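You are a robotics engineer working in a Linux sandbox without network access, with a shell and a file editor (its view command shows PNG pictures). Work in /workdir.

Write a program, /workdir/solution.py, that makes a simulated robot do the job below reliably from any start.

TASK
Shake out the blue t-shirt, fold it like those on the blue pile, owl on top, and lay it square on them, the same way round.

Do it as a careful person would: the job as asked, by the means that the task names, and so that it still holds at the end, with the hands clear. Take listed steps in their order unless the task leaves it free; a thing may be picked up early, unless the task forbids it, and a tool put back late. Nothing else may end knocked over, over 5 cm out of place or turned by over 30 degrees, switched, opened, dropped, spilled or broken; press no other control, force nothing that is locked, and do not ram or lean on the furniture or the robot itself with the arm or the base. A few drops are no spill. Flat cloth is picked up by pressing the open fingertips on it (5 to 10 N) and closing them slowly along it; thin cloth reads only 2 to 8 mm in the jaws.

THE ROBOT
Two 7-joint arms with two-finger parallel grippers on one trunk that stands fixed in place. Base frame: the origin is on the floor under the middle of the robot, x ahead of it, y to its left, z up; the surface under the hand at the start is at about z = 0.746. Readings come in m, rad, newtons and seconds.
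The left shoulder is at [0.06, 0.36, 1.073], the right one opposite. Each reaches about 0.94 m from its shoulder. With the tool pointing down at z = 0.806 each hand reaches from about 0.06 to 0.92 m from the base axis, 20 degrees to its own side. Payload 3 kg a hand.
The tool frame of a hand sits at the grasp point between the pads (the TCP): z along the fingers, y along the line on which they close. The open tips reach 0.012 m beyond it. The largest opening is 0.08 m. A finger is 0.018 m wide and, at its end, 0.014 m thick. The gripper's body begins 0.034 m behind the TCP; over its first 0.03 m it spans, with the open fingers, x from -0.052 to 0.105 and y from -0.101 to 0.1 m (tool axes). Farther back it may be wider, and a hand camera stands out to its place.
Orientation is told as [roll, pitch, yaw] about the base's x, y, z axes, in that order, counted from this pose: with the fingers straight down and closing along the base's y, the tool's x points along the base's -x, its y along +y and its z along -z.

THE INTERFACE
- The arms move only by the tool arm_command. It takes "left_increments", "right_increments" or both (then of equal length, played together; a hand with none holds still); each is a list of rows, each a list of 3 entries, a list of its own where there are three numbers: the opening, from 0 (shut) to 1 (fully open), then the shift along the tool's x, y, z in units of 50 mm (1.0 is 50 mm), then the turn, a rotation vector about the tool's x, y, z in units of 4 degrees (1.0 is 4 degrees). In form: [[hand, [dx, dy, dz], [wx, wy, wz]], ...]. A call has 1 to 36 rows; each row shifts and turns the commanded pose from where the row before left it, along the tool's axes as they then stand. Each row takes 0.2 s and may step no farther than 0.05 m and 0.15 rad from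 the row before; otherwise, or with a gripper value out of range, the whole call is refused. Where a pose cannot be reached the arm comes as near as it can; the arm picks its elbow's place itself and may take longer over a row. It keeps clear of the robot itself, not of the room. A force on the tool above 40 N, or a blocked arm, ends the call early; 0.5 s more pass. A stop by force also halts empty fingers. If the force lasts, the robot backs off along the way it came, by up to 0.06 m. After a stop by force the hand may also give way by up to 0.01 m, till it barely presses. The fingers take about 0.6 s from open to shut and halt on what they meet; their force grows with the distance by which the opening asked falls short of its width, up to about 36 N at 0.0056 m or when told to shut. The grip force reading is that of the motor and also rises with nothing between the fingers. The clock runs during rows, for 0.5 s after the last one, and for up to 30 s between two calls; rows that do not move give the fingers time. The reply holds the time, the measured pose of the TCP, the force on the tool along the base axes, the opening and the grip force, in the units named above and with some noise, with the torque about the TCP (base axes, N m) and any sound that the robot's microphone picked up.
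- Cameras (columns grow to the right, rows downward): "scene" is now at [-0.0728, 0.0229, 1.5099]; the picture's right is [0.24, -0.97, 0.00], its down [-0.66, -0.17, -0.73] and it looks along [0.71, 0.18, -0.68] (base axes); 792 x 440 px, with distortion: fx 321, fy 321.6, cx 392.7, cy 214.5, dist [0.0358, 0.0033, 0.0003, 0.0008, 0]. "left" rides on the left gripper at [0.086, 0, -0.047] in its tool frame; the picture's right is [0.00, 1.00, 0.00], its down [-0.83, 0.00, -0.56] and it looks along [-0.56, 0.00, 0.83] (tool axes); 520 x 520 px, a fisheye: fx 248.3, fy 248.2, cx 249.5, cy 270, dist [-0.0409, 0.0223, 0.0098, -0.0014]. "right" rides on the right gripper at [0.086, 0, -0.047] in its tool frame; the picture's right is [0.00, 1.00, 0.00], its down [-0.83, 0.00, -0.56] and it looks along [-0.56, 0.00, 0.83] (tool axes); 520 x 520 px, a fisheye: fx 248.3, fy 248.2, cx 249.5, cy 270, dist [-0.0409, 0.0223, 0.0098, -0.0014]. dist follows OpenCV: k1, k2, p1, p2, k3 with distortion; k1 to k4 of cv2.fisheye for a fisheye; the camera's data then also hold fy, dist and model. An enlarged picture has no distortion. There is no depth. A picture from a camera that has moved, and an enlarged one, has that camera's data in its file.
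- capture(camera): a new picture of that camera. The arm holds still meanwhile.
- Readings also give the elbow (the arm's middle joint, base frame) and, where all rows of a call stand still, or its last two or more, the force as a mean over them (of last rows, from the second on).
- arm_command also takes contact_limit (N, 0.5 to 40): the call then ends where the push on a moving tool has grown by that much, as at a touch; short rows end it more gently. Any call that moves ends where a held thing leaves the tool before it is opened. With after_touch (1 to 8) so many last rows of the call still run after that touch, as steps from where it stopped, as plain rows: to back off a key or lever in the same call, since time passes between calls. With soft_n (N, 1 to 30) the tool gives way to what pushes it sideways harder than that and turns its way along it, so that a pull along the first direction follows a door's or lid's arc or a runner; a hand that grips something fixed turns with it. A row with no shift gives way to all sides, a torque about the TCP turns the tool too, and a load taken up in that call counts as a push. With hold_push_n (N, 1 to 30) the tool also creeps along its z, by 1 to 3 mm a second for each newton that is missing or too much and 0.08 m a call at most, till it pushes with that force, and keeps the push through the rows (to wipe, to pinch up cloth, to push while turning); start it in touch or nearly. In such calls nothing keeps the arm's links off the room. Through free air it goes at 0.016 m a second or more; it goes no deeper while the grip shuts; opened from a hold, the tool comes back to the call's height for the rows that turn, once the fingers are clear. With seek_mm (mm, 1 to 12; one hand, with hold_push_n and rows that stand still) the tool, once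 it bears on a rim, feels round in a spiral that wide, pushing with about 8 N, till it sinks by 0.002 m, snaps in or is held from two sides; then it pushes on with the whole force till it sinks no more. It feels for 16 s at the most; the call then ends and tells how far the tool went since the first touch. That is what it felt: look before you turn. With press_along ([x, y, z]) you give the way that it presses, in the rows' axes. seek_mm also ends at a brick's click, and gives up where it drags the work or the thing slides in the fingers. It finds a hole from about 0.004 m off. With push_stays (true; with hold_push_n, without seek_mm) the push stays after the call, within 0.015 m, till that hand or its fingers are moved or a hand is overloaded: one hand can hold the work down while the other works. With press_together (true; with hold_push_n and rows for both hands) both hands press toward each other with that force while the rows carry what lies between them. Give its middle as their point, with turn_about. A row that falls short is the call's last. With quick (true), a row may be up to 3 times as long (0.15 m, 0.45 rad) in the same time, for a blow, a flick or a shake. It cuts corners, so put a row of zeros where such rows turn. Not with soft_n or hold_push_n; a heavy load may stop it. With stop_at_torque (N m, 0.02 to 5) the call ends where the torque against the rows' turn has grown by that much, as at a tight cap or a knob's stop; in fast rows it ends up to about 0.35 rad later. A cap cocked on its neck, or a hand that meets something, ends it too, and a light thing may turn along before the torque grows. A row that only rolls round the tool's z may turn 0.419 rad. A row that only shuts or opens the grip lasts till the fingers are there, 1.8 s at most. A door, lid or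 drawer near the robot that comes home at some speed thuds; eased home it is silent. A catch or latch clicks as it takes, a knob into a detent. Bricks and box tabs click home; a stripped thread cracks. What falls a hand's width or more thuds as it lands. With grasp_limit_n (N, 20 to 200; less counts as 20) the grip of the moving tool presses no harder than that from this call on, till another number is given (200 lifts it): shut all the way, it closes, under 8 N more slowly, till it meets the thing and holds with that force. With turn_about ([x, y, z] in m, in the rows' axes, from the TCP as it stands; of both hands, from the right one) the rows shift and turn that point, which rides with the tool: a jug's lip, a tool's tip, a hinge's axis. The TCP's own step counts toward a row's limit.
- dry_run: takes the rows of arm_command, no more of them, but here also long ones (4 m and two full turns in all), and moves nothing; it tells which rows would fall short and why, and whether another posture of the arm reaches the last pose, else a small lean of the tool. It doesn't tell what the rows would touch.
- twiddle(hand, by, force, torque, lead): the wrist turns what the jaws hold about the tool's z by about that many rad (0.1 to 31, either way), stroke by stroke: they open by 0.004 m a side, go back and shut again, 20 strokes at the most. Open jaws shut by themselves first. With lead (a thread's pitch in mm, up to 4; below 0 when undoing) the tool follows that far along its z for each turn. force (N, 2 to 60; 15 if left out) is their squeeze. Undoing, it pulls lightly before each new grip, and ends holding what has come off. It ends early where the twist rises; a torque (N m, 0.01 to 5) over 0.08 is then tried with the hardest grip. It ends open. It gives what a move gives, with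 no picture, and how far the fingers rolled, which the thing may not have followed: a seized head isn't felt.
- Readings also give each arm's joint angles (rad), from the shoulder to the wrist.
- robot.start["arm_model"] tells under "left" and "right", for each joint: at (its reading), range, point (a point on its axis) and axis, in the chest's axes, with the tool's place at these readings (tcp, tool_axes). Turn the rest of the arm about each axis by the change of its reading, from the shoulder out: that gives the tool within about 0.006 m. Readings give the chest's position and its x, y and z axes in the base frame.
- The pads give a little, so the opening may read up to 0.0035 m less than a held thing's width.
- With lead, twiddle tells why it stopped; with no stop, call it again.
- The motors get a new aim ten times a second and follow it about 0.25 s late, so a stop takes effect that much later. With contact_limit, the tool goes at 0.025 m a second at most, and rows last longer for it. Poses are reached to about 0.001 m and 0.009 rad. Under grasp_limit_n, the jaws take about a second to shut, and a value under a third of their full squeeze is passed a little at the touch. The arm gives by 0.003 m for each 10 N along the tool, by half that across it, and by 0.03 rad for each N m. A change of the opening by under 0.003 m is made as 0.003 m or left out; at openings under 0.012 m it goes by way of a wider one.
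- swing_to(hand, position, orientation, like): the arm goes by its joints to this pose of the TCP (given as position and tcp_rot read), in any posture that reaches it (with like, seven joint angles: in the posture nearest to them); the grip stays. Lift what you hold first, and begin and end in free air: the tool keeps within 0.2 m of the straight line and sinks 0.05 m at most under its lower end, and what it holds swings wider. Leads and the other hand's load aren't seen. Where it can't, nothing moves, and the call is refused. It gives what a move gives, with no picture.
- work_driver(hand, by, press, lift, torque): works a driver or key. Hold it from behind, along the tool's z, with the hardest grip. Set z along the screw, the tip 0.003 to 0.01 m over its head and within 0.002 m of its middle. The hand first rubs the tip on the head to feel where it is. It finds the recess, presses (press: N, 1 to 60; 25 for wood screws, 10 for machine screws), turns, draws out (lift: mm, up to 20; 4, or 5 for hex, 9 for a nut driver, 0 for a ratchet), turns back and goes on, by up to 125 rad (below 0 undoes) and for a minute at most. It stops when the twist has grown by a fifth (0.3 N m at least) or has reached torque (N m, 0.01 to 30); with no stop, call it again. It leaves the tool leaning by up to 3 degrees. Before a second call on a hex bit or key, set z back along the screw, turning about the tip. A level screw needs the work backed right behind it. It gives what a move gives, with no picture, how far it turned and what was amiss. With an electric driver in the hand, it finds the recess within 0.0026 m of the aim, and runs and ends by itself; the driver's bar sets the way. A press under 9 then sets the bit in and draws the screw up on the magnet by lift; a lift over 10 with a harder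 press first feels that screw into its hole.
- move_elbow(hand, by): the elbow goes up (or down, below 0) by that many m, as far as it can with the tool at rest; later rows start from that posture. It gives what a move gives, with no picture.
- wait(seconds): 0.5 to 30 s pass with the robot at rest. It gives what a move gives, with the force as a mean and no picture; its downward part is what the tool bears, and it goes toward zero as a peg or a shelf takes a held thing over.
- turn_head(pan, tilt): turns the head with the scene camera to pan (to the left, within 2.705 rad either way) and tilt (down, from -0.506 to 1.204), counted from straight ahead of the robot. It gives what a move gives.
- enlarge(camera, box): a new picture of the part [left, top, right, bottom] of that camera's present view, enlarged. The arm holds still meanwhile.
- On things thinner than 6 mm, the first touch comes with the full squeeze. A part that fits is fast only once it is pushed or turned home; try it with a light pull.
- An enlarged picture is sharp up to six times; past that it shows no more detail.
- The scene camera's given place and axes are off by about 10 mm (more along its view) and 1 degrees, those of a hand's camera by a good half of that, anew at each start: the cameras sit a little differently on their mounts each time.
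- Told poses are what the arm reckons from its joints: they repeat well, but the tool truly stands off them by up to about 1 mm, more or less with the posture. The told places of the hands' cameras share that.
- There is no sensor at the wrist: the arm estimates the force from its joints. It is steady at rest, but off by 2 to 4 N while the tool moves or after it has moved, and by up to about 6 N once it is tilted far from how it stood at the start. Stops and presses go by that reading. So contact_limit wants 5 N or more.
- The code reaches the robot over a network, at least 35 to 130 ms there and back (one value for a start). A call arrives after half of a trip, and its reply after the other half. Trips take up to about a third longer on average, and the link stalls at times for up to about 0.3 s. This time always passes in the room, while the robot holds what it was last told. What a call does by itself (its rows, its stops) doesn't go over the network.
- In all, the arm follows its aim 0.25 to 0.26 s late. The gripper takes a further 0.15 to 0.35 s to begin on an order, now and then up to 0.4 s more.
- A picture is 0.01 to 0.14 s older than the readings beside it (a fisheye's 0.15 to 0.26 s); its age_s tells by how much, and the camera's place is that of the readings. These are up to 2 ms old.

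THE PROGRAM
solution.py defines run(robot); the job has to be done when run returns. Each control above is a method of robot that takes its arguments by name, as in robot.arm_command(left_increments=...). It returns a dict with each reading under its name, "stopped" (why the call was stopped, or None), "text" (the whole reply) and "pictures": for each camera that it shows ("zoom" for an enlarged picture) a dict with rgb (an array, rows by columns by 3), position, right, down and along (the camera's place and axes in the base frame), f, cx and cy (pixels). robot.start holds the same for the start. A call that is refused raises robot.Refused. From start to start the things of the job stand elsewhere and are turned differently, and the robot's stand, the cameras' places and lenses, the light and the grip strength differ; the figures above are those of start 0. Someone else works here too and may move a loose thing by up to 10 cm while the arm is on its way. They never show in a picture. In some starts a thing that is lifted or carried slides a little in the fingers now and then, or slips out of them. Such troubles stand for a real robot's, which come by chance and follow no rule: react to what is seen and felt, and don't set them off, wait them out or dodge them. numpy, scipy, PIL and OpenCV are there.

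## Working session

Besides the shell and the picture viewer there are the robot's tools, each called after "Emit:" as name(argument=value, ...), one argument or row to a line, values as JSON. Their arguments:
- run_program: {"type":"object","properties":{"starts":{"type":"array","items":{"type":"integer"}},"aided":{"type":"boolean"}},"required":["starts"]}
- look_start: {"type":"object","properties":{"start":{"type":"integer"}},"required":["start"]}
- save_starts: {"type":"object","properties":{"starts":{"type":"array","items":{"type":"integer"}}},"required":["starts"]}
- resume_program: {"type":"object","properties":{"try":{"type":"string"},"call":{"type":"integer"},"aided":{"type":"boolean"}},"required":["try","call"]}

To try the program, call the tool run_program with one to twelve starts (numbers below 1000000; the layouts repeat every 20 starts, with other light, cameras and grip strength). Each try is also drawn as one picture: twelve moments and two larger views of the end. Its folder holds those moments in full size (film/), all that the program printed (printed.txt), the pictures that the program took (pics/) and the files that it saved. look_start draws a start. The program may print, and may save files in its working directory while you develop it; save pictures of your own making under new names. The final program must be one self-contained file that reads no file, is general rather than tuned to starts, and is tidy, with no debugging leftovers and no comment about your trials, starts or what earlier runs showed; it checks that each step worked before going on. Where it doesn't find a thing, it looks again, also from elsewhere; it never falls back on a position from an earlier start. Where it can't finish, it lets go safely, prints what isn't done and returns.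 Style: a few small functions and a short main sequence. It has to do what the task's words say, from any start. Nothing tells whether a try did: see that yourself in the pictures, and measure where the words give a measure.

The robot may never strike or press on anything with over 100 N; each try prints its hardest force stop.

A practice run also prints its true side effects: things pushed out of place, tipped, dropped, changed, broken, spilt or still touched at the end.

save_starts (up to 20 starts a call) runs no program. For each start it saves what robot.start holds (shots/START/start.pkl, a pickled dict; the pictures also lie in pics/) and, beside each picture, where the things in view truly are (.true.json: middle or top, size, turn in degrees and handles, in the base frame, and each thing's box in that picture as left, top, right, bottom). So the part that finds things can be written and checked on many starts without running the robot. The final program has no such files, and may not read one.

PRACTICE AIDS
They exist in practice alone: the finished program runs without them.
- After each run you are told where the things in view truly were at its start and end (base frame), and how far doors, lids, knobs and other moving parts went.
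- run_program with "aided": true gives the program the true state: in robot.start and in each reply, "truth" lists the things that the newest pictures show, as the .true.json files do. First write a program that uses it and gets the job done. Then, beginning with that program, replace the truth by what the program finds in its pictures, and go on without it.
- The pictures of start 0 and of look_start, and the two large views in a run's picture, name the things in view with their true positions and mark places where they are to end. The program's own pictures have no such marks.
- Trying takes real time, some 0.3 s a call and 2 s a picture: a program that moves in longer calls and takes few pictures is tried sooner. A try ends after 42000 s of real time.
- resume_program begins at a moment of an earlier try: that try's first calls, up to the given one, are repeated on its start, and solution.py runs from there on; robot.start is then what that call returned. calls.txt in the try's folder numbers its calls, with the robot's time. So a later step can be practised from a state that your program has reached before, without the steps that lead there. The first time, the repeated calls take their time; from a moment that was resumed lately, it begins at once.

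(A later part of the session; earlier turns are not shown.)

View /workdir/v/t2.png

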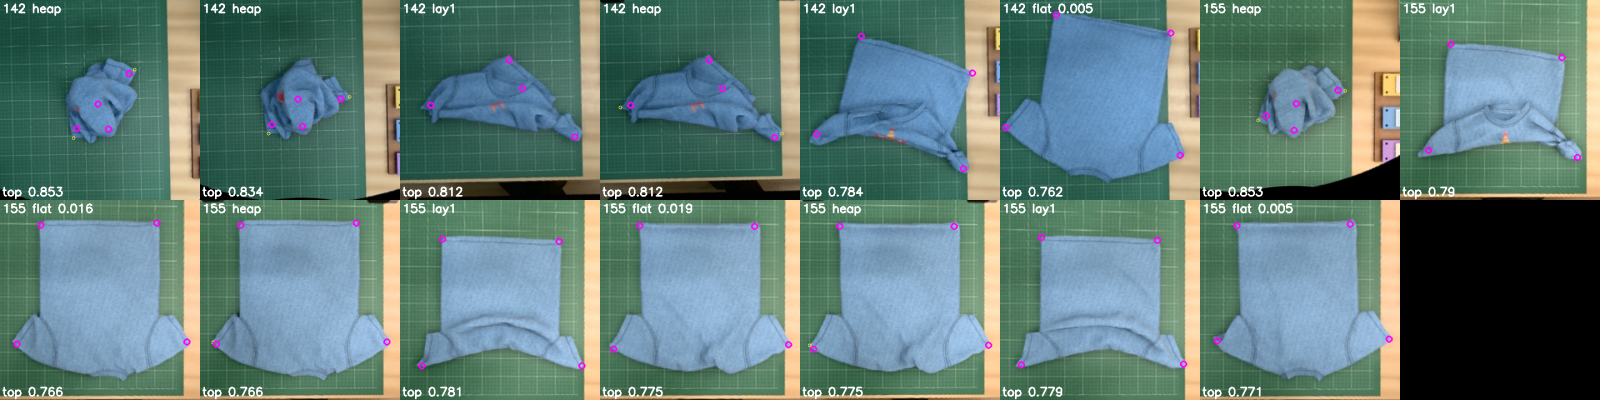

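View /workdir/v/t.png

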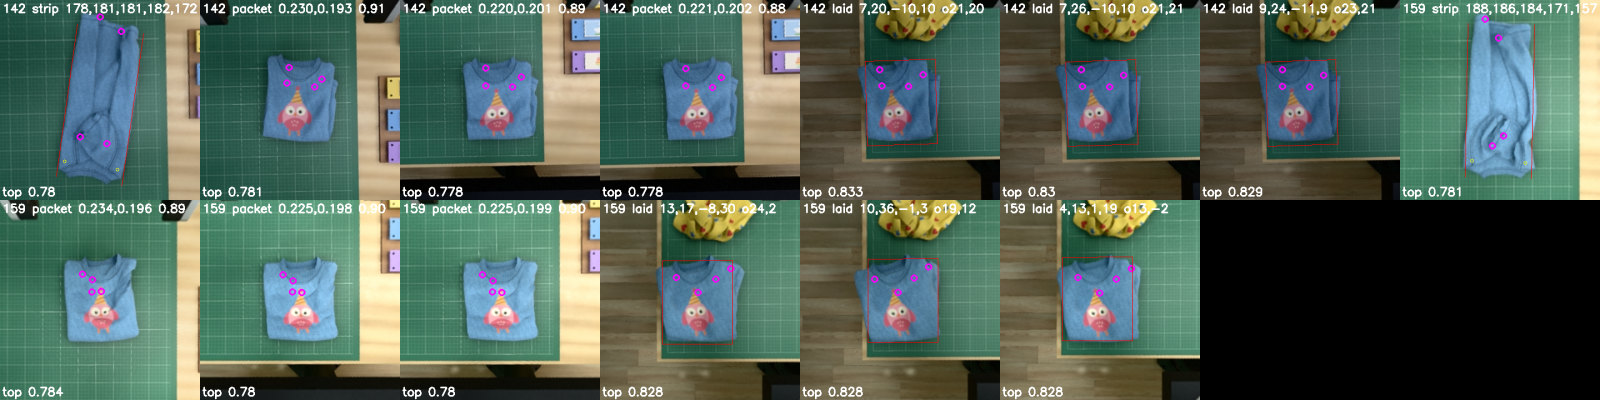

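```bash
cd /workdir/dev && ls && cat job.py
```

```text
base10.py
build.sh
cuff.py
dbg.py
e1.py
e10.py
e2.py
e3.py
e4.py
e5.py
e6.py
e7.py
e8.py
e9.py
ev.py
fold.py
geo.py
head.py
hm.py
job.py
job_016.py
job_020.py
job_026.py
job_035.py
job_044.py
job_047.py
lib.py
mont.py
mot.py
mot_013.py
old
p1.py
r1.py
res.py
rv.py
see.py
setv.py
sn.py
st_014_start27.pkl
st_014_start30.pkl
state.py
sumlog.sh
t1.py
t2.py
t3.py
t4.py
t5.py
t6.py
t7.py
t8.py
t9.py
t_cal.py
tv.py
unf.py
variant.pkl
vis.py
x21.py
x22.py
x27.py
x28.py
x32.py
x34.py
x36.py
x43.py
x45.py
x6.py
x_common.py


# ---------------------------------------------------------------- handling cloth

def pair(table, frame, u, half, height, lean=0.0, splay=0.0, turn=np.pi / 2):
    """Poses for both hands side by side, closing along u; splay keeps their wrists apart."""
    return {h: pose(frame(u, SIDE[h] * half), table.z + TIP + height, frame.angle - SIDE[h] * turn,
                    frame.axes.T @ [lean, -SIDE[h] * splay]) for h in HANDS}


def approach(table, frame, u):
    """Brings both hands over the shirt, well apart."""
    table.arms.move({h: [p] for h, p in pair(table, frame, u, 0.2, 0.22, turn=1.0).items()})
    for hand in HANDS:
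        table.arms.untwist(hand)


def pinch(table, spots, opening=0.045, inward=None):
    """Presses the open fingers on the cloth and closes them; with inward, the outer one sweeps an edge in."""
    arms, hands = table.arms, list(spots)
    ways = {h: [at_height(arms.at(h), max(arms.at(h)[2], table.z + 0.14)), at_height(p, table.z + 0.15),
                at_height(p, p[2] + 0.03), at_height(p, p[2] + 0.01)] for h, p in spots.items()}
    if not arms.move(ways, opening):
        raise Miss("the hands didn't get to the shirt")
    arms.press(hands)
    if inward is not None:
        arms.move({h: [at_height(arms.at(h), max(arms.at(h)[2], p[2]))] for h, p in spots.items()})
        arms.sweep(hands, 0.014, inward)
    arms.grip(hands, 0.0)
    log("grab", [round(1000 * arms.width(h), 1) for h in spots])  #D
    if not all(map(arms.holds, hands)):
        raise Miss("the fingers didn't catch the cloth")


def carry(table, way, **options):
    """Takes the held cloth through a list of poses, each given for every holding hand."""
    hands = list(way[0])
    arrived = table.arms.move({h: [p[h] for p in way] for h in hands}, **options)
    if not all(map(table.arms.holds, hands)):
        raise Trouble("the shirt slipped out of the fingers")
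    if not arrived:
        raise Trouble("the hands didn't get through with the shirt")


def release(table, hands, opening=0.045, inward=None, away=(0.0, 0.0)):
    """Opens the fingers, draws them away level and lifts them; two hands also make room for each other."""
    arms = table.arms
    if inward is None:
        arms.grip(hands, opening)
    else:
        arms.sweep(hands, opening, inward)
    between = (arms.at(hands[0]) - arms.at(hands[-1]))[:2]
    apart = unit(between) * max(0.3 - np.linalg.norm(between), 0) / 2
    arms.move({h: [arms.at(h) + np.r_[away + share * SIDE[h] * apart, z, 0, 0, 0]
                   for share, z in ((0, 0.005), (0, 0.06), (1, 0.11))] for h in hands})


def let_go(table):
    """Sets down whatever the hands hold and lifts them off it."""
    arms = table.arms
    lowered = {h: [at_height(arms.at(h), min(arms.at(h)[2], table.z + 0.09))] for h in HANDS if arms.holds(h)}
    if lowered:
        arms.move(lowered, step=0.03)
    release(table, HANDS)


def patiently(step, table, *arguments):
    """Runs a step, and again from its first look if the fingers miss."""
    for _ in range(3):
        try:
            return step(table, *arguments)
        except Miss as miss:
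            log("MISS", miss)  #D
            trouble = miss
            let_go(table)
    raise Trouble(str(trouble))


def arc(start, end, height, rest, tilt, roundness=1.0):
    """Places, heights and leans on the way that turns cloth over from start to end."""
    return [(start + (end - start) * (1 - np.cos(t)) / 2, height * np.sin(t) ** roundness + rest * t / np.pi,
             -np.sign(end - start) * tilt * t / np.pi) for t in np.linspace(0, np.pi, 10)[1:]]


# ---------------------------------------------------------------- shaking out

def work_frame(table):
    """Where the collar is to lie and which way the hem, so that both hands reach all of the shirt."""
    collar = np.array([max(table.front + 0.06, 0.345), max(table.right + 0.22, 0.0)])
    reach = np.linalg.norm(collar + [0.39, -0.07] - table.arms.shoulder["right"][:2])
    return Frame(collar, -np.clip((reach - 0.79) / 0.27, 0, 0.2))


def fetch(table, cloth, spot, out):
    """The left hand brings an end of the heap within reach of the right one."""
    arms = table.arms
    away = spot - arms.shoulder["right"][:2]
    goal = spot - unit(away) * max(np.linalg.norm(away) - 0.76, 0.06)
    yaw, turn = wrap(out, arms.easy_yaw("left", spot), np.pi), wrap(heading(goal - cloth.middle) - out)
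    table.clear("right")
    pinch(table, {"left": pose(spot, table.z + 0.01, yaw)})
    carry(table, [{"left": pose(spot + 0.005 * along(out), table.z + 0.04, yaw)},
                  {"left": pose((spot + goal) / 2 + 0.01 * along(out), table.z + 0.04, yaw + turn / 2)},
                  {"left": pose(goal, table.z + 0.022, yaw + turn)}])
    release(table, ["left"])


def take_sleeves(table, frame):
    """Lifts the shirt by the ends of its sleeves; gives half the span to which it may be stretched."""
    arms = table.arms
    cloth = table.shirt(0.33)
    ends = sleeve_ends(cloth, frame)
    leftward = ends[1] - cloth.middle
    for fetched in range(4):
        snap(cloth, "heap", ends)  #D
        right, left = map(cloth.grip_at, ends)
        out = heading(ends[0] - ends[1])
        if np.linalg.norm(right - arms.shoulder["right"][:2]) < 0.8:
            break
        if fetched == 3:
            raise Trouble("the shirt lies out of the right hand's reach")
        fetch(table, cloth, right, out)
        cloth = table.shirt(0.33)
        end = cloth.outermost(leftward)
        ends = max(cloth.outline, key=lambda p: np.linalg.norm(p - end)), end
    spots = {"right": pose(right, table.z + 0.01, wrap(out + np.pi, arms.easy_yaw("right", right))),
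             "left": pose(left, table.z + 0.01, wrap(out, arms.easy_yaw("left", left)))}
    arms.move({h: [p + np.r_[-SIDE[h] * 0.08 * along(out), 0.21, 0, 0, 0]] for h, p in spots.items()})
    pinch(table, spots)
    half = min(np.linalg.norm(left - right) / 2, 0.2) if cloth.area > 0.06 else 0.2
    outward = np.clip(half - np.linalg.norm(left - right) / 2, 0, 0.04) * along(out)
    carry(table, [{h: arms.at(h) + np.r_[-SIDE[h] * outward, 0.15, 0, 0, 0] for h in HANDS}])
    return half


def shake(table, frame):
    """Shakes the shirt by its sleeves and lays it down towards the robot."""
    half = take_sleeves(table, frame)
    carry(table, [pair(table, frame, 0.3, half, 0.4)], gently=True)
    shakes = np.repeat([(0.32, 0.51), (0.28, 0.38), (0.32, 0.51), (0.3, 0.38)], 2, axis=0)
    carry(table, [pair(table, frame, u, half, height) for u, height in shakes], quick=True, step=0.145)
    carry(table, [pair(table, frame, u, half + 0.005, height) for u, height in ((0.39, 0.34), (0.06, 0.02))], gently=True)
    release(table, HANDS, 0.05)
    table.near = frame(0.2, 0)


def spread(table, frame):
    """Lifts the shirt by the corners of its hem and draws it out flat, swaying it to free the sleeves."""
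    cloth = table.shirt()
    snap(cloth, "lay1")  #D
    left, right = hem_corners(cloth, frame.angle)
    hem, half = Frame((left + right) / 2, heading(left - right) - np.pi / 2), np.linalg.norm(left - right) / 2 - 0.015
    pinch(table, pair(table, hem, -0.01, half, -0.002))
    half = np.clip(WIDTH / 2 - 0.015, half, half + 0.01)
    carry(table, [pair(table, frame, u, half, height) for u, height in ((0.28, 0.12), (0.12, 0.3))])
    carry(table, [pair(table, frame, -0.04, half, 0.44)], gently=True)
    sway = min(frame.local(table.pile.origin)[1] - 0.35, 0.12)
    way = (0.02, 0, 0.28), (0.04, sway, 0.27), (0.08, -0.07, 0.26), (0.14, 0.05, 0.24), (0.3, 0, 0.12), (0.395, 0, 0.012)
    carry(table, [pair(table, Frame(frame(0, v), frame.angle), u, half, height) for u, v, height in way], step=0.035)
    release(table, HANDS)
    table.near = frame(0.2, 0)


def shake_out(table):
    """Leaves the shirt lying flat and face down, with the collar nearest."""
    frame = work_frame(table)
    log("frame", frame.origin, frame.angle, "z", table.z, V)  #D
    for allowed in (0.012, 0.013, 0.016, 0.025):
        patiently(shake, table, frame)
        patiently(spread, table, frame)
        cloth = table.shirt()
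        table.collar, misfit = locate(cloth, frame, [WIDTH / 2 + 0.003, -WIDTH / 2 - 0.003])
        snap(cloth, f"flat {misfit:.3f}")  #D
        if misfit < allowed and not cloth.shows_owl:
            return
    raise Trouble("the shirt doesn't lie flat on its face")


# ---------------------------------------------------------------- folding

def flip(table, spot, fold, height, shift=0.0):
    """Turns the cloth at spot over the line v = fold, and by shift along it."""
    arms, frame = table.arms, table.collar
    u, v = frame.local(spot)
    hand = min(HANDS, key=lambda h: np.linalg.norm(spot - arms.shoulder[h][:2]) - 0.02 * SIDE[h])
    yaw = wrap(frame.angle, arms.easy_yaw(hand, spot), np.pi)
    table.clear(other(hand))
    pinch(table, {hand: pose(spot, table.z + 0.014, yaw)}, 0.035)
    carry(table, [{hand: pose(frame(u + shift * (v - w) / (2 * (v - fold)), w), table.z + TIP + z, yaw, lean * frame.axes[1])}
                  for w, z, lean in arc(v, 2 * fold - v, height, 0.018, 0.35)])
    release(table, [hand], 0.04)


def fold_side(table, side, opposite):
    """Turns in the sleeve and the hem's corner of one side; the other side's edge lies at v = opposite."""
    half = table.pile_size[1] / 2
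    for _ in range(5):
        cloth = table.shirt()
        table.collar = locate(cloth, table.collar, [opposite])[0]
        u, out = (table.collar.local(cloth.outline) * [1, side]).T
        snap(cloth, f"side{side}.{_} {out.max():.3f}", [], [table.collar([0, 0.415], 0.09), table.collar([0, 0.415], -0.09)])  #D
        wide = out > half + 0.016
        if not wide.any():
            return
        sleeve = (out[u < 0.2] > half + 0.043).any()
        zone = u < 0.2 if sleeve else u > 0.36 if wide[u > 0.36].any() else wide
        spot = cloth.grip_at(np.median(cloth.outline[zone & (out > out[zone].max() - 0.004)], axis=0))
        if sleeve:
            flip(table, spot, side * (half + 0.006), 0.55 * (side * table.collar.local(spot)[1] - half - 0.006))
        else:
            flip(table, spot, side * (half - 0.012), 0.07, 0.01)
    raise Trouble("a side of the shirt didn't stay folded")


def fold_across(table):
    """Rolls the strip's shoulders over on its hem, low enough for the sleeves to stay inside."""
    cloth = table.shirt()
    frame = locate(cloth, table.collar, np.array([0.48, -0.48]) * table.pile_size[1])[0]
    near, far = (frame(u, cloth.edges(frame, 1, u, 0.03).mean()) for u in (0.07, 0.35))
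    frame = Frame(near - 0.07 * unit(far - near), heading(far - near))
    grips = {h: cloth.edges(frame, 0, SIDE[h] * 0.075, 0.003)[0] + 0.027 for h in HANDS}
    snap(cloth, "strip " + _f([np.ptp(cloth.edges(frame, 1, u)) for u in (0.055, 0.135, 0.215, 0.295, 0.375)]).replace("0.", ""), [frame(grips[h], SIDE[h] * 0.072) for h in HANDS], [frame([0, 0.415], 0.09), frame([0, 0.415], -0.09)])  #D
    approach(table, frame, 0.22)
    pinch(table, {h: pair(table, frame, grips[h], 0.072, 0.002, 0.05, 0.15)[h] for h in HANDS})
    arcs = [[pair(table, frame, u, 0.072, height, lean, 0.15)[h]
             for u, height, lean in arc(grips[h], 2 * table.pile_size[0] + 0.006 - grips[h], 0.06, 0.068, 0.5, 0.6)] for h in HANDS]
    carry(table, [dict(zip(HANDS, poses)) for poses in zip(*arcs)])
    release(table, HANDS, 0.04, away=0.03 * frame.axes[0])
    table.near = frame(0.31, 0)


def packet(table):
    """The folded shirt as it lies on the mat, its frame and its size."""
    cloth = table.shirt(0.3, 0.016)
    snap(cloth, "packet " + _f(cloth.rectangle(0)[1]) + f" {cloth.squareness():.2f}")  #D
    if not cloth.shows_owl or cloth.squareness() < 0.75:
        raise Trouble("the folded shirt isn't square with its owl on top")
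    return cloth, *cloth.rectangle(heading(cloth.middle - cloth.owl.mean(0)))


def pull_near(table):
    """Draws the folded shirt by the corners of its fold into line with the pile, which smooths it."""
    _, frame, size = packet(table)
    turn = np.clip(wrap(table.pile.angle - frame.angle), -0.6, 0.6)
    goal = Frame([table.pile.origin[0] + 0.01, max(table.right + 0.12, 0.1)], frame.angle + turn)
    u, half = 0.016 - size[0] / 2, max(size[1] / 2 - 0.022, 0.068)
    approach(table, frame, 0)
    pinch(table, pair(table, frame, u, half, 0.008, 0, 0.15), 0.055)
    carry(table, [pair(table, frame, u, half, 0.02, 0, 0.15), pair(table, goal, u, half, 0.015, 0, 0.15)], step=0.03)
    release(table, HANDS, 0.055)
    table.near = goal.origin


def open_collar(table):
    """Brushes the collar open if it lies turned back, which leaves the shirt short above the owl."""
    wanted = table.pile_size[0] / 2 - table.pile.local(table.owl)[0]
    for allowed in (0.027, 0.032, 0.036):
        cloth, frame, size = packet(table)
        owl = Frame(cloth.owl.mean(0), frame.angle)
        log("COLLAR", wanted, [cloth.edges(owl, 0, v, 0.01)[1] for v in (-0.05, 0.05)])  #D
        if np.mean([cloth.edges(owl, 0, v, 0.01)[1] for v in (-0.05, 0.05)]) > wanted - allowed:
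            return
        way = (-0.01, 0.1), (-0.01, 0.04), (size[0] / 2 + 0.02, 0.04), (size[0] / 2 + 0.02, 0.1)
        poses = [pose(frame(u, 0), table.z + TIP + z, frame.angle, 0.3 * frame.axes[0]) for u, z in way]
        table.arms.move({"left": poses}, 0.06, step=0.025)
    raise Trouble("the collar doesn't show")


def fold(table):
    """Folds the sides in and the shoulders over, so that the owl comes to lie on top."""
    patiently(fold_side, table, 1, -WIDTH / 2 - 0.002)
    patiently(fold_side, table, -1, table.pile_size[1] / 2 - 0.004)
    patiently(fold_across, table)
    patiently(pull_near, table)
    patiently(open_collar, table)


# ---------------------------------------------------------------- stacking

def lay_on_pile(table):
    """Scoops up the folded shirt's left edge, slides it to the pile and draws it over the top."""
    def hand(on, v, z, lean=-0.12):
        return {"left": pose(on(-0.002, v), z + TIP, on.angle, lean * on.axes[1])}

    table.measure_pile()
    cloth, frame, size = packet(table)
    pile, top, side = Frame(table.pile(0.004, 0), table.pile.angle), table.top, -table.pile_size[1] / 2
    inner, high = cloth.edges(frame, 1, 0)[1] - 0.052, top + max(size[1] - 0.09, 0.09)
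    pinch(table, hand(frame, inner + 0.035, table.z + 0.006), 0.068, -frame.axes[1])
    carry(table, [hand(frame, inner + 0.01, table.z + 0.04), hand(pile, side - 0.13, table.z + 0.04)], step=0.025)
    carry(table, [hand(pile, side - 0.02, high), hand(pile, -0.02, high), hand(pile, inner + 0.018, top + 0.012, 0)], step=0.025)
    release(table, ["left"], 0.068, -pile.axes[1])


def overhang(table, name):
    """The pile from above, and how far each point of its outline lies beyond each of its former edges."""
    cloth = table.stack(table.top + 0.015)
    places = table.pile.local(cloth.outline)
    over = np.c_[places, -places] - np.tile(table.pile_size, 2) / 2 - 0.003
    snap(cloth, f"{name} " + _f(1000 * over.max(0), 0) + " o" + _f(1000 * (cloth.owl.mean(0) - table.owl), 0), [], [table.pile(*(np.array([[-1, -1, 1, 1, -1], [-1, 1, 1, -1, -1]]).T * (table.pile_size / 2 + 0.003)).T)])  #D
    return cloth, over


def tuck(table, cloth, over):
    """Pushes the part that stands out most back over the pile."""
    side = over.max(0).argmax()
    depth, out = over[:, side].max(), along(table.pile.angle + side * np.pi / 2)
    spot = (cloth.outline - over[:, side, None] * out)[over[:, side] > depth - 0.008].mean(0)
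    yaw = wrap(heading(-out), table.arms.easy_yaw("left", spot))
    way = (depth + 0.03, 0.08), (depth + 0.03, -0.015), (0.018, 0), (0.009 - min(depth, 0.024), 0.005), (0.03, 0.02), (0.03, 0.08)
    poses = [pose(spot + gap * out, table.top + TIP + z, yaw, -0.3 * out) for gap, z in way]
    table.arms.move({"left": poses[:1]}, 0.04)
    table.arms.move({"left": poses[1:]}, step=0.012)


def pat(table):
    """Pats the top shirt down along both of its side folds."""
    spots = [(-0.075, -0.02), (-0.025, -0.02), (0.025, -0.02), (0.03, 0.025), (-0.02, 0.025), (-0.07, 0.025)]
    way = [pose(table.pile(*spot), table.top + TIP + z, table.pile.angle) for spot in spots for z in (0.06, 0.014, 0.06)]
    table.arms.move({"left": way[:1]}, FULL_OPENING)
    table.arms.move({"left": way[1:]}, step=0.02)


def square_up(table):
    """Tidies the shirt on the pile and checks how it lies there."""
    for _ in range(3):
        cloth, over = overhang(table, "laid")
        if over.max() < 0.01:
            break
        tuck(table, cloth, over)
    pat(table)
    aslant = table.stack(table.top + 0.015, -0.14)
    cloth, over = overhang(table, "end")
    owl = owl_place(aslant, cloth)
    log("OWL", owl, table.owl, table.top)  #D
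    table.picture("left", pose(table.pile(0.0, -0.2), table.top + 0.1, np.pi / 2, (0, 0.2)))  #D
    if owl[2] < table.top + 0.006:
        raise Trouble("the shirt isn't on the pile")
    if over.max() > 0.018 or (abs(table.pile.local(owl) - table.pile.local(table.owl)) > [0.04, 0.025]).any():
        raise Trouble("the shirt doesn't lie square on the pile")


# ---------------------------------------------------------------- the job

JOB = (("finding the shirt and the pile", [Table.explore], 2),
       ("shaking out and folding the shirt", [shake_out, fold], 3),
       ("laying the shirt on the pile", [lay_on_pile], 4),
       ("squaring the shirt up", [square_up], 1))


def attempt(table, steps, tries):
    """Runs the steps in turn, all over again after a trouble; gives the last trouble if it never works."""
    for _ in range(tries):
        try:
            for step in steps:
                step(table)
            return None
        except (Trouble, table.arms.robot.Refused) as error:
            log("TROUBLE", error)  #D
            trouble = error
            let_go(table)
    return trouble


def run(robot):
    table = Table(Arms(robot))
    for done, (_, steps, tries) in enumerate(JOB):
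        trouble = attempt(table, steps, tries)
        if trouble:
            print(f"Not done: {', '.join(name for name, _, _ in JOB[done:])} ({trouble}).")
            break
        _pickle.dump({k: (v.origin, v.angle) if isinstance(v, Frame) else v for k, v in table.__dict__.items() if k != "arms"}, open("state.pkl", "wb"))  #D
```

```bash
cd /workdir/dev && cat head.py mot.py vis.py; cat build.sh; cat dbg.py
```

```text
"""Shakes out the blue t-shirt, folds it like those on the pile and lays it on them."""

import cv2
import numpy as np
from scipy import ndimage, optimize
from scipy.spatial import cKDTree
from scipy.spatial.transform import Rotation as Rot

HANDS = ("left", "right")
SIDE = {"left": 1, "right": -1}
DOWN = np.diag([-1.0, 1.0, -1.0])
FULL_OPENING = 0.08
TIP = 0.012


def other(hand):
    return HANDS[hand == "left"]


def unit(v):
    v = np.asarray(v, float)
    return v / max(np.linalg.norm(v), 1e-9)


def heading(v):
    return np.arctan2(v[1], v[0])


def along(angle):
    return np.array([np.cos(angle), np.sin(angle)])


def wrap(angle, middle=0.0, period=2 * np.pi):
    return (angle - middle + period / 2) % period + middle - period / 2


def pose(xy, z, yaw=0.0, lean=(0.0, 0.0)):
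    """A tool pose as one vector; lean is the angle by which the fingers point along x and y."""
    return np.array([xy[0], xy[1], z, yaw, lean[0], lean[1]], float)


def at_height(p, z):
    return np.r_[p[:2], z, p[3:]]


def axes(p):
    return (Rot.from_rotvec([p[5], -p[4], 0]) * Rot.from_rotvec([0, 0, p[3]])).as_matrix() @ DOWN


class Arms:
    """Moves the hands through poses in the base frame and keeps the newest readings."""

    def __init__(self, robot):
        self.robot, self.state = robot, dict(robot.start)
        chest = np.array(self.state["chest position"])
        self.shoulder = {h: chest + self.state["arm_model"][h]["point"][0] for h in HANDS}
        self.opening = {h: min(self.width(h), FULL_OPENING) if self.width(h) > 0.02 else 0.0 for h in HANDS}

    def call(self, name, **arguments):
        reply = getattr(self.robot, name)(**arguments)
        self.state.update(reply)
        return reply

    def width(self, hand):
        return self.state[hand + "_grip_width"]

    def azimuth(self, hand, xy):
        return heading(np.asarray(xy)[:2] - self.shoulder[hand][:2])

    def easy_yaw(self, hand, xy):
        """The middle of the wrist's range of turn at this place."""
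        return self.azimuth(hand, xy) - 0.785 * SIDE[hand]

    def at(self, hand):
        position = self.state[hand + "_position"]
        turn = Rot.from_euler("xyz", self.state[hand + "_tcp_rot"])
        fingers = turn.apply([0, 0, -1])
        lean = unit(fingers[:2]) * np.arccos(np.clip(-fingers[2], -1, 1))
        yaw = heading((Rot.from_rotvec([-lean[1], lean[0], 0]) * turn).apply([1, 0, 0]))
        return pose(position, position[2], wrap(yaw, self.easy_yaw(hand, position)), lean)

    def stretch(self, hand, p):
        """Distance from the shoulder to the wrist in this pose."""
        fingers = axes(p)[:, 2]
        out = np.append(along(self.azimuth(hand, p)), 0)
        wrist = p[:3] - 0.207 * fingers - 0.088 * unit(out - fingers * (out @ fingers))
        return np.linalg.norm(wrist - self.shoulder[hand])

    def reachable(self, hand, p):
        """The pose, leaning just as far as the arm's length demands."""
        p = np.array(p, float)
        for _ in range(60):
            length = self.stretch(hand, p)
            if 0.225 <= length <= 0.70:
                break
            p[4:] += 0.01 * along(self.azimuth(hand, p)) * (1 if length > 0.70 else -1)
        return p

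    def send(self, tracks, **options):
        """One call of rows: for each hand a list of (pose, opening)."""
        increments = {}
        for hand, track in tracks.items():
            rows, last = increments.setdefault(hand + "_increments", []), self.at(hand)
            for p, opening in track:
                back = axes(last).T
                shift = back @ (p - last)[:3] / 0.05
                turn = Rot.from_matrix(back @ axes(p)).as_rotvec(degrees=True) / 4
                rows.append([float(opening / FULL_OPENING), shift.tolist(), turn.tolist()])
                last, self.opening[hand] = p, opening
        return not self.call("arm_command", **increments, **options)["stopped"]

    def gap(self, hand, p):
        return np.linalg.norm((self.at(hand) - p) * [1, 1, 1, 0.15, 0.15, 0.15])

    def untwist(self, hand):
        """Brings the upper arm, which drifts round in time, back upright; the tool stays where it is."""
        for _ in range(3):
            angles = np.array(self.state[hand + "_joint angles"])
            if abs(angles[2]) < 0.7:
                return
            upright = [-SIDE[hand] * self.azimuth(hand, self.at(hand)), 0, 0]
            angles[[0, 2, 4]] += (upright - angles[[0, 2, 4]]) * min(1.4 / abs(angles[2]), 1)
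            try:
                self.call("swing_to", hand=hand, position=self.state[hand + "_position"],
                          orientation=self.state[hand + "_tcp_rot"], like=angles.tolist())
            except self.robot.Refused:
                return

    def move(self, ways, opening=None, step=0.048, rest=0, gently=False, **options):
        """Takes each hand through its list of poses, all hands in step. False if they didn't get there."""
        for _ in range(3):
            tracks, legs = self.plan(ways, opening, step, rest, gently)
            for first in range(0, max(len(legs) - 1, 1), 35):
                part = {h: track[first:first + 36] for h, track in tracks.items()}
                if not self.send(part, **options):
                    return False
                gaps = np.max([[self.gap(h, p) for p, _ in track] for h, track in part.items()], axis=0)
                if gaps[-1] > 0.012:
                    break
            else:
                return True
            ways = {h: way[legs[first + gaps.argmin()]:] for h, way in ways.items()}
            for hand in ways:
                self.call("move_elbow", hand=hand, by=0.3)
        return False

    def plan(self, ways, opening, step, rest, gently):
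        """Cuts the ways into rows; also tells to which leg of the ways each row belongs."""
        last, tracks, legs = {h: self.at(h) for h in ways}, {h: [] for h in ways}, []
        for k, goals in enumerate(zip(*ways.values())):
            shifts = {h: self.reachable(h, goal) - last[h] for h, goal in zip(ways, goals)}
            rows = int(np.ceil(max(max(np.linalg.norm(d[:3]) / step, np.linalg.norm(d[3:]) / 0.135, 1) for d in shifts.values())))
            shares = np.linspace(0, 1, rows + 1)[1:]
            if gently:
                shares = (1 - np.cos(np.linspace(0, np.pi, max(int(1.6 * rows) + 2, 9))[1:])) / 2
            for hand, shift in shifts.items():
                tracks[hand] += [(last[hand] + share * shift, opening or self.opening[hand]) for share in shares]
                last[hand] = last[hand] + shift
            legs += [k] * len(shares)
        return {h: track + track[-1:] * rest for h, track in tracks.items()}, legs + legs[-1:] * rest

    def grip(self, hands, opening, rows=1, **options):
        return self.send({h: [(self.at(h), opening)] * rows for h in hands}, **options)

    def press(self, hands, force=7):
        """Sinks the open fingers until they bear on what is under them."""
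        for _ in range(6):
            self.grip(hands, self.opening[hands[0]], 5, hold_push_n=force)
            if all(force - 2 < self.state[h + "_force"][2] < force + 8 for h in hands):
                return

    def sweep(self, hands, opening, inward):
        """Changes the opening slowly, with the finger on the inward side standing still."""
        start = max(self.width(hands[0]), 0.01)
        return self.send({h: [(self.at(h) + np.r_[inward * (start - gap) / 2, 0, 0, 0, 0], gap)
                              for gap in np.linspace(start, opening, 8)[1:]] for h in hands})

    def holds(self, hand):
        return self.opening[hand] == 0 and 0.001 < self.width(hand) < 0.02

    def capture(self, camera):
        return self.call("capture", camera=camera)["pictures"][camera]


# ---------------------------------------------------------------- cameras

class Camera:
    """A picture of a hand's fisheye; mount (turn and shift) corrects the told place."""

    def __init__(self, picture, mount=np.zeros(6)):
        self.picture = picture
        told = np.array([picture[k] for k in ("right", "down", "along")]).T
        self.axes = told @ Rot.from_rotvec(mount[:3]).as_matrix()
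        self.position = np.array(picture["position"]) + told @ mount[3:]

    def rays(self, xy, z):
        points = np.concatenate([xy, np.full(np.shape(xy)[:-1] + (1,), z)], -1)
        return (points - self.position) @ self.axes

    def ground(self, rays, z):
        rays = rays @ self.axes.T
        return self.position[:2] + rays[..., :2] * (z - self.position[2]) / rays[..., 2:]

    def sample(self, xy, z):
        """Colours at these places of a level plane, and where the hand doesn't hide them."""
        x, y, depth = np.moveaxis(self.rays(xy, z), -1, 0)
        k, radius = self.picture["dist"], np.hypot(x, y) + 1e-9
        angle = np.arctan2(radius, depth)
        scale = angle * np.polyval([k[3], k[2], k[1], k[0], 1], angle ** 2) / radius
        u, v = x * scale, y * scale
        columns = (self.picture["f"] * u + self.picture["cx"]).astype("f4")
        rows = (self.picture["fy"] * v + self.picture["cy"]).astype("f4")
        rgb = cv2.remap(self.picture["rgb"].astype("f4"), columns, rows, cv2.INTER_LINEAR)
        return rgb, (angle < 1.0) & ((v < 0.27) | ((v < 0.7) & (abs(u) < 0.3)))


class TopView:
    """A level square of the table as seen from straight above; rows run along x, columns along y."""

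    def __init__(self, camera, middle, half, z, cell=0.0015):
        self.camera, self.z, self.cell = camera, z, cell
        self.corner = np.asarray(middle, float)[:2] - half
        steps = np.arange(0, 2 * half, cell)
        self.xy = self.corner + np.stack(np.meshgrid(steps, steps, indexing="ij"), -1)
        self.rgb, self.seen = camera.sample(self.xy, z)
        red, green, blue = np.moveaxis(np.log(cv2.GaussianBlur(self.rgb, (0, 0), 0.7) + 4), -1, 0)
        greenish = self.seen & (green - red > 0.2) & (green - blue > 0.05)
        tints = np.stack([blue - green, red - green], -1)
        blueness, redness = np.moveaxis(tints - np.median(tints[greenish], 0), -1, 0)
        glaring = blue > np.log(240)
        self.mat = self.seen & (abs(blueness) < 0.2) & (redness < 0.3) & ~glaring
        self.blue = self.seen & ((blueness > 0.27) | glaring) & (blue - red > 0.15)
        self.pink = self.seen & (blueness > 0.17) & (red - green > 0.2)
        printed = self.blue | self.pink
        self.cloth = printed | ndimage.binary_closing(printed, np.ones((3, 3)), round(0.009 / cell)) & (redness > 0.3)

    def place(self, cells):
        return self.corner + self.cell * np.asarray(cells, float)

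    def patches(self, mask, least_area):
        """The mask's connected patches with their holes filled, the largest first."""
        mask = ndimage.binary_opening(ndimage.binary_closing(mask, iterations=2), iterations=2)
        labels, count = ndimage.label(ndimage.binary_fill_holes(mask))
        found = [labels == i for i in np.flatnonzero(np.bincount(labels.ravel()) * self.cell ** 2 > least_area) if i]
        return sorted(found, key=np.sum, reverse=True)

    def grid_lines(self):
        light = np.log(self.rgb[..., 0] + 4)
        return cv2.GaussianBlur(light, (0, 0), 0.003 / self.cell) - cv2.GaussianBlur(light, (0, 0), 0.008 / self.cell)


def grid_matches(first, second, size=64, search=14):
    """Pairs of places at which two top views show the same bit of the mat's grid."""
    lines = first.grid_lines(), second.grid_lines()
    clear = ndimage.binary_erosion(ndimage.binary_closing(first.mat & second.mat, iterations=2), iterations=6)
    pairs = []
    for r, c in np.mgrid[search:len(clear) - size - search:24, search:len(clear) - size - search:24].reshape(2, -1).T:
        if not clear[r:r + size, c:c + size].all():
            continue
        window = lines[1][r - search:r + size + search, c - search:c + size + search]
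        score = cv2.matchTemplate(window, lines[0][r:r + size, c:c + size], cv2.TM_CCOEFF_NORMED)
        i, j = np.unravel_index(score.argmax(), score.shape)
        if score[i, j] > 0.5 and 0 < min(i, j) and max(i, j) < 2 * search:
            peak = [k + (a - c2) / (2 * (a - 2 * b + c2))
                    for k, (a, b, c2) in ((i, score[i - 1:i + 2, j]), (j, score[i, j - 1:j + 2]))]
            middle = np.array([r, c]) + size / 2
            pairs.append([first.place(middle), first.place(middle + peak - search)])
    return np.array(pairs).reshape(-1, 2, 2)


def fit_mount(pictures, middle, z):
    """The camera's true seat on the hand: the one with which all pictures agree on the mat."""
    mount = np.zeros(6)
    for _ in range(3):
        views = [TopView(Camera(p, mount), middle, 0.2, z) for p in pictures]
        links = []
        for i, j in zip(*np.triu_indices(len(views), 1)):
            pairs = grid_matches(views[i], views[j])
            links.append([(pictures[k], views[k].camera.rays(pairs[:, n], z)) for n, k in enumerate((i, j))])

        def misfit(m):
            gaps = [np.subtract(*(Camera(p, m).ground(rays, z) for p, rays in link)).ravel() for link in links]
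            return np.concatenate(gaps + [0.03 * m])

        mount = optimize.least_squares(misfit, mount, loss="cauchy", f_scale=0.001 if mount.any() else 0.004).x
    return mount
#!/bin/bash
cd /workdir/dev
cat "$@" > /workdir/solution.py
python3 -m py_compile /workdir/solution.py && echo built

import time as _time
_LOG = open("log.txt", "w")
def log(*a):
    print(*a, file=_LOG, flush=True)
def _f(v, n=3):
    return ",".join(f"{x:.{n}f}" for x in v)
_A = []
def _call(self, name, **kw):
    t = _time.time()
    reply = getattr(self.robot, name)(**kw)
    self.state.update(reply)
    s = self.state
    _A[:] = [self]
    self.n = getattr(self, "n", 0) + 1
    head = reply["text"].split("time:")[0].strip().replace("\n", " ")
    log(f"[{self.n} {name[:3]} {_time.time()-t:.0f}s t={s['time']:.0f}]", (reply.get("stopped") or head)[:130],
        *[f"{h[0]}:{_f(self.at(h)[:3])} {_f(self.at(h)[3:],2)} F{_f(s[h+'_force'],0)} w{1000*s[h+'_grip_width']:.1f} e{s[h+'_elbow'][2]:.2f} q{_f(s[h+'_joint angles'][:3],1)}" for h in HANDS if h + "_increments" in kw or kw.get("hand") == h])
    if name == "capture":
        shirt(self)
    return reply
Arms.call = _call
def shirt(a, quiet=False):
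    for t in a.state.get('truth', []):
        if t['name'] == 'blue t-shirt':
            if not quiet:
                c = np.array(t['corners'])
                log('    T', 'own', *[_f(k) for k in t['own_corners']], 'mid', _f(c.mean(0)), 'size', _f(np.linalg.norm(np.diff(c[:, :2], axis=0), axis=1)), 'N', _f(t['neck']), 'open', t['lies_open'], 'top', t['top_z'])
            return t
import os as _os, pickle as _pickle
RUN = int(_os.path.basename(_os.getcwd())[:3])
START = int(_os.getcwd().split("start")[-1].split("_")[0])

_n = [0]
def snap(cloth, name="", pts=(), lines=()):
    v = cloth.view
    im = np.ascontiguousarray(np.clip(v.rgb, 0, 255).astype("u1")[::-1, ::-1, ::-1])
    def px(xy):
        c = (np.asarray(xy)[..., :2] - v.corner) / v.cell; n = len(v.rgb) - 1
        return np.round(np.stack([n - c[..., 1], n - c[..., 0]], -1)).astype(int)
    for p in pts:
        cv2.circle(im, px(p), 3, (0, 255, 255))
    for p in (_A and shirt(_A[0], True) or {}).get("own_corners", []):
        cv2.circle(im, px(p), 5, (255, 0, 255), 2)
    for l in lines:
        cv2.polylines(im, [px(np.array(l))], False, (0, 0, 255))
    c = px(cloth.middle); r = int(0.27 / v.cell)
    im = np.pad(im, ((r, r), (r, r), (0, 0)))[c[1]:c[1] + 2 * r, c[0]:c[0] + 2 * r].copy()
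    _n[0] += 1
    cv2.putText(im, f"{START} {name}", (4, 22), 0, 0.7, (255, 255, 255), 2)
    t = _A and shirt(_A[0], True)
    if t:
        cv2.putText(im, f"top {t['top_z']}", (4, 2 * r - 8), 0, 0.7, (255, 255, 255), 2)
    cv2.imwrite(f"snap{_n[0]:02d}_{name.split(' ')[0]}.png", im)
    log("snap", _n[0], name)
V = {}
```

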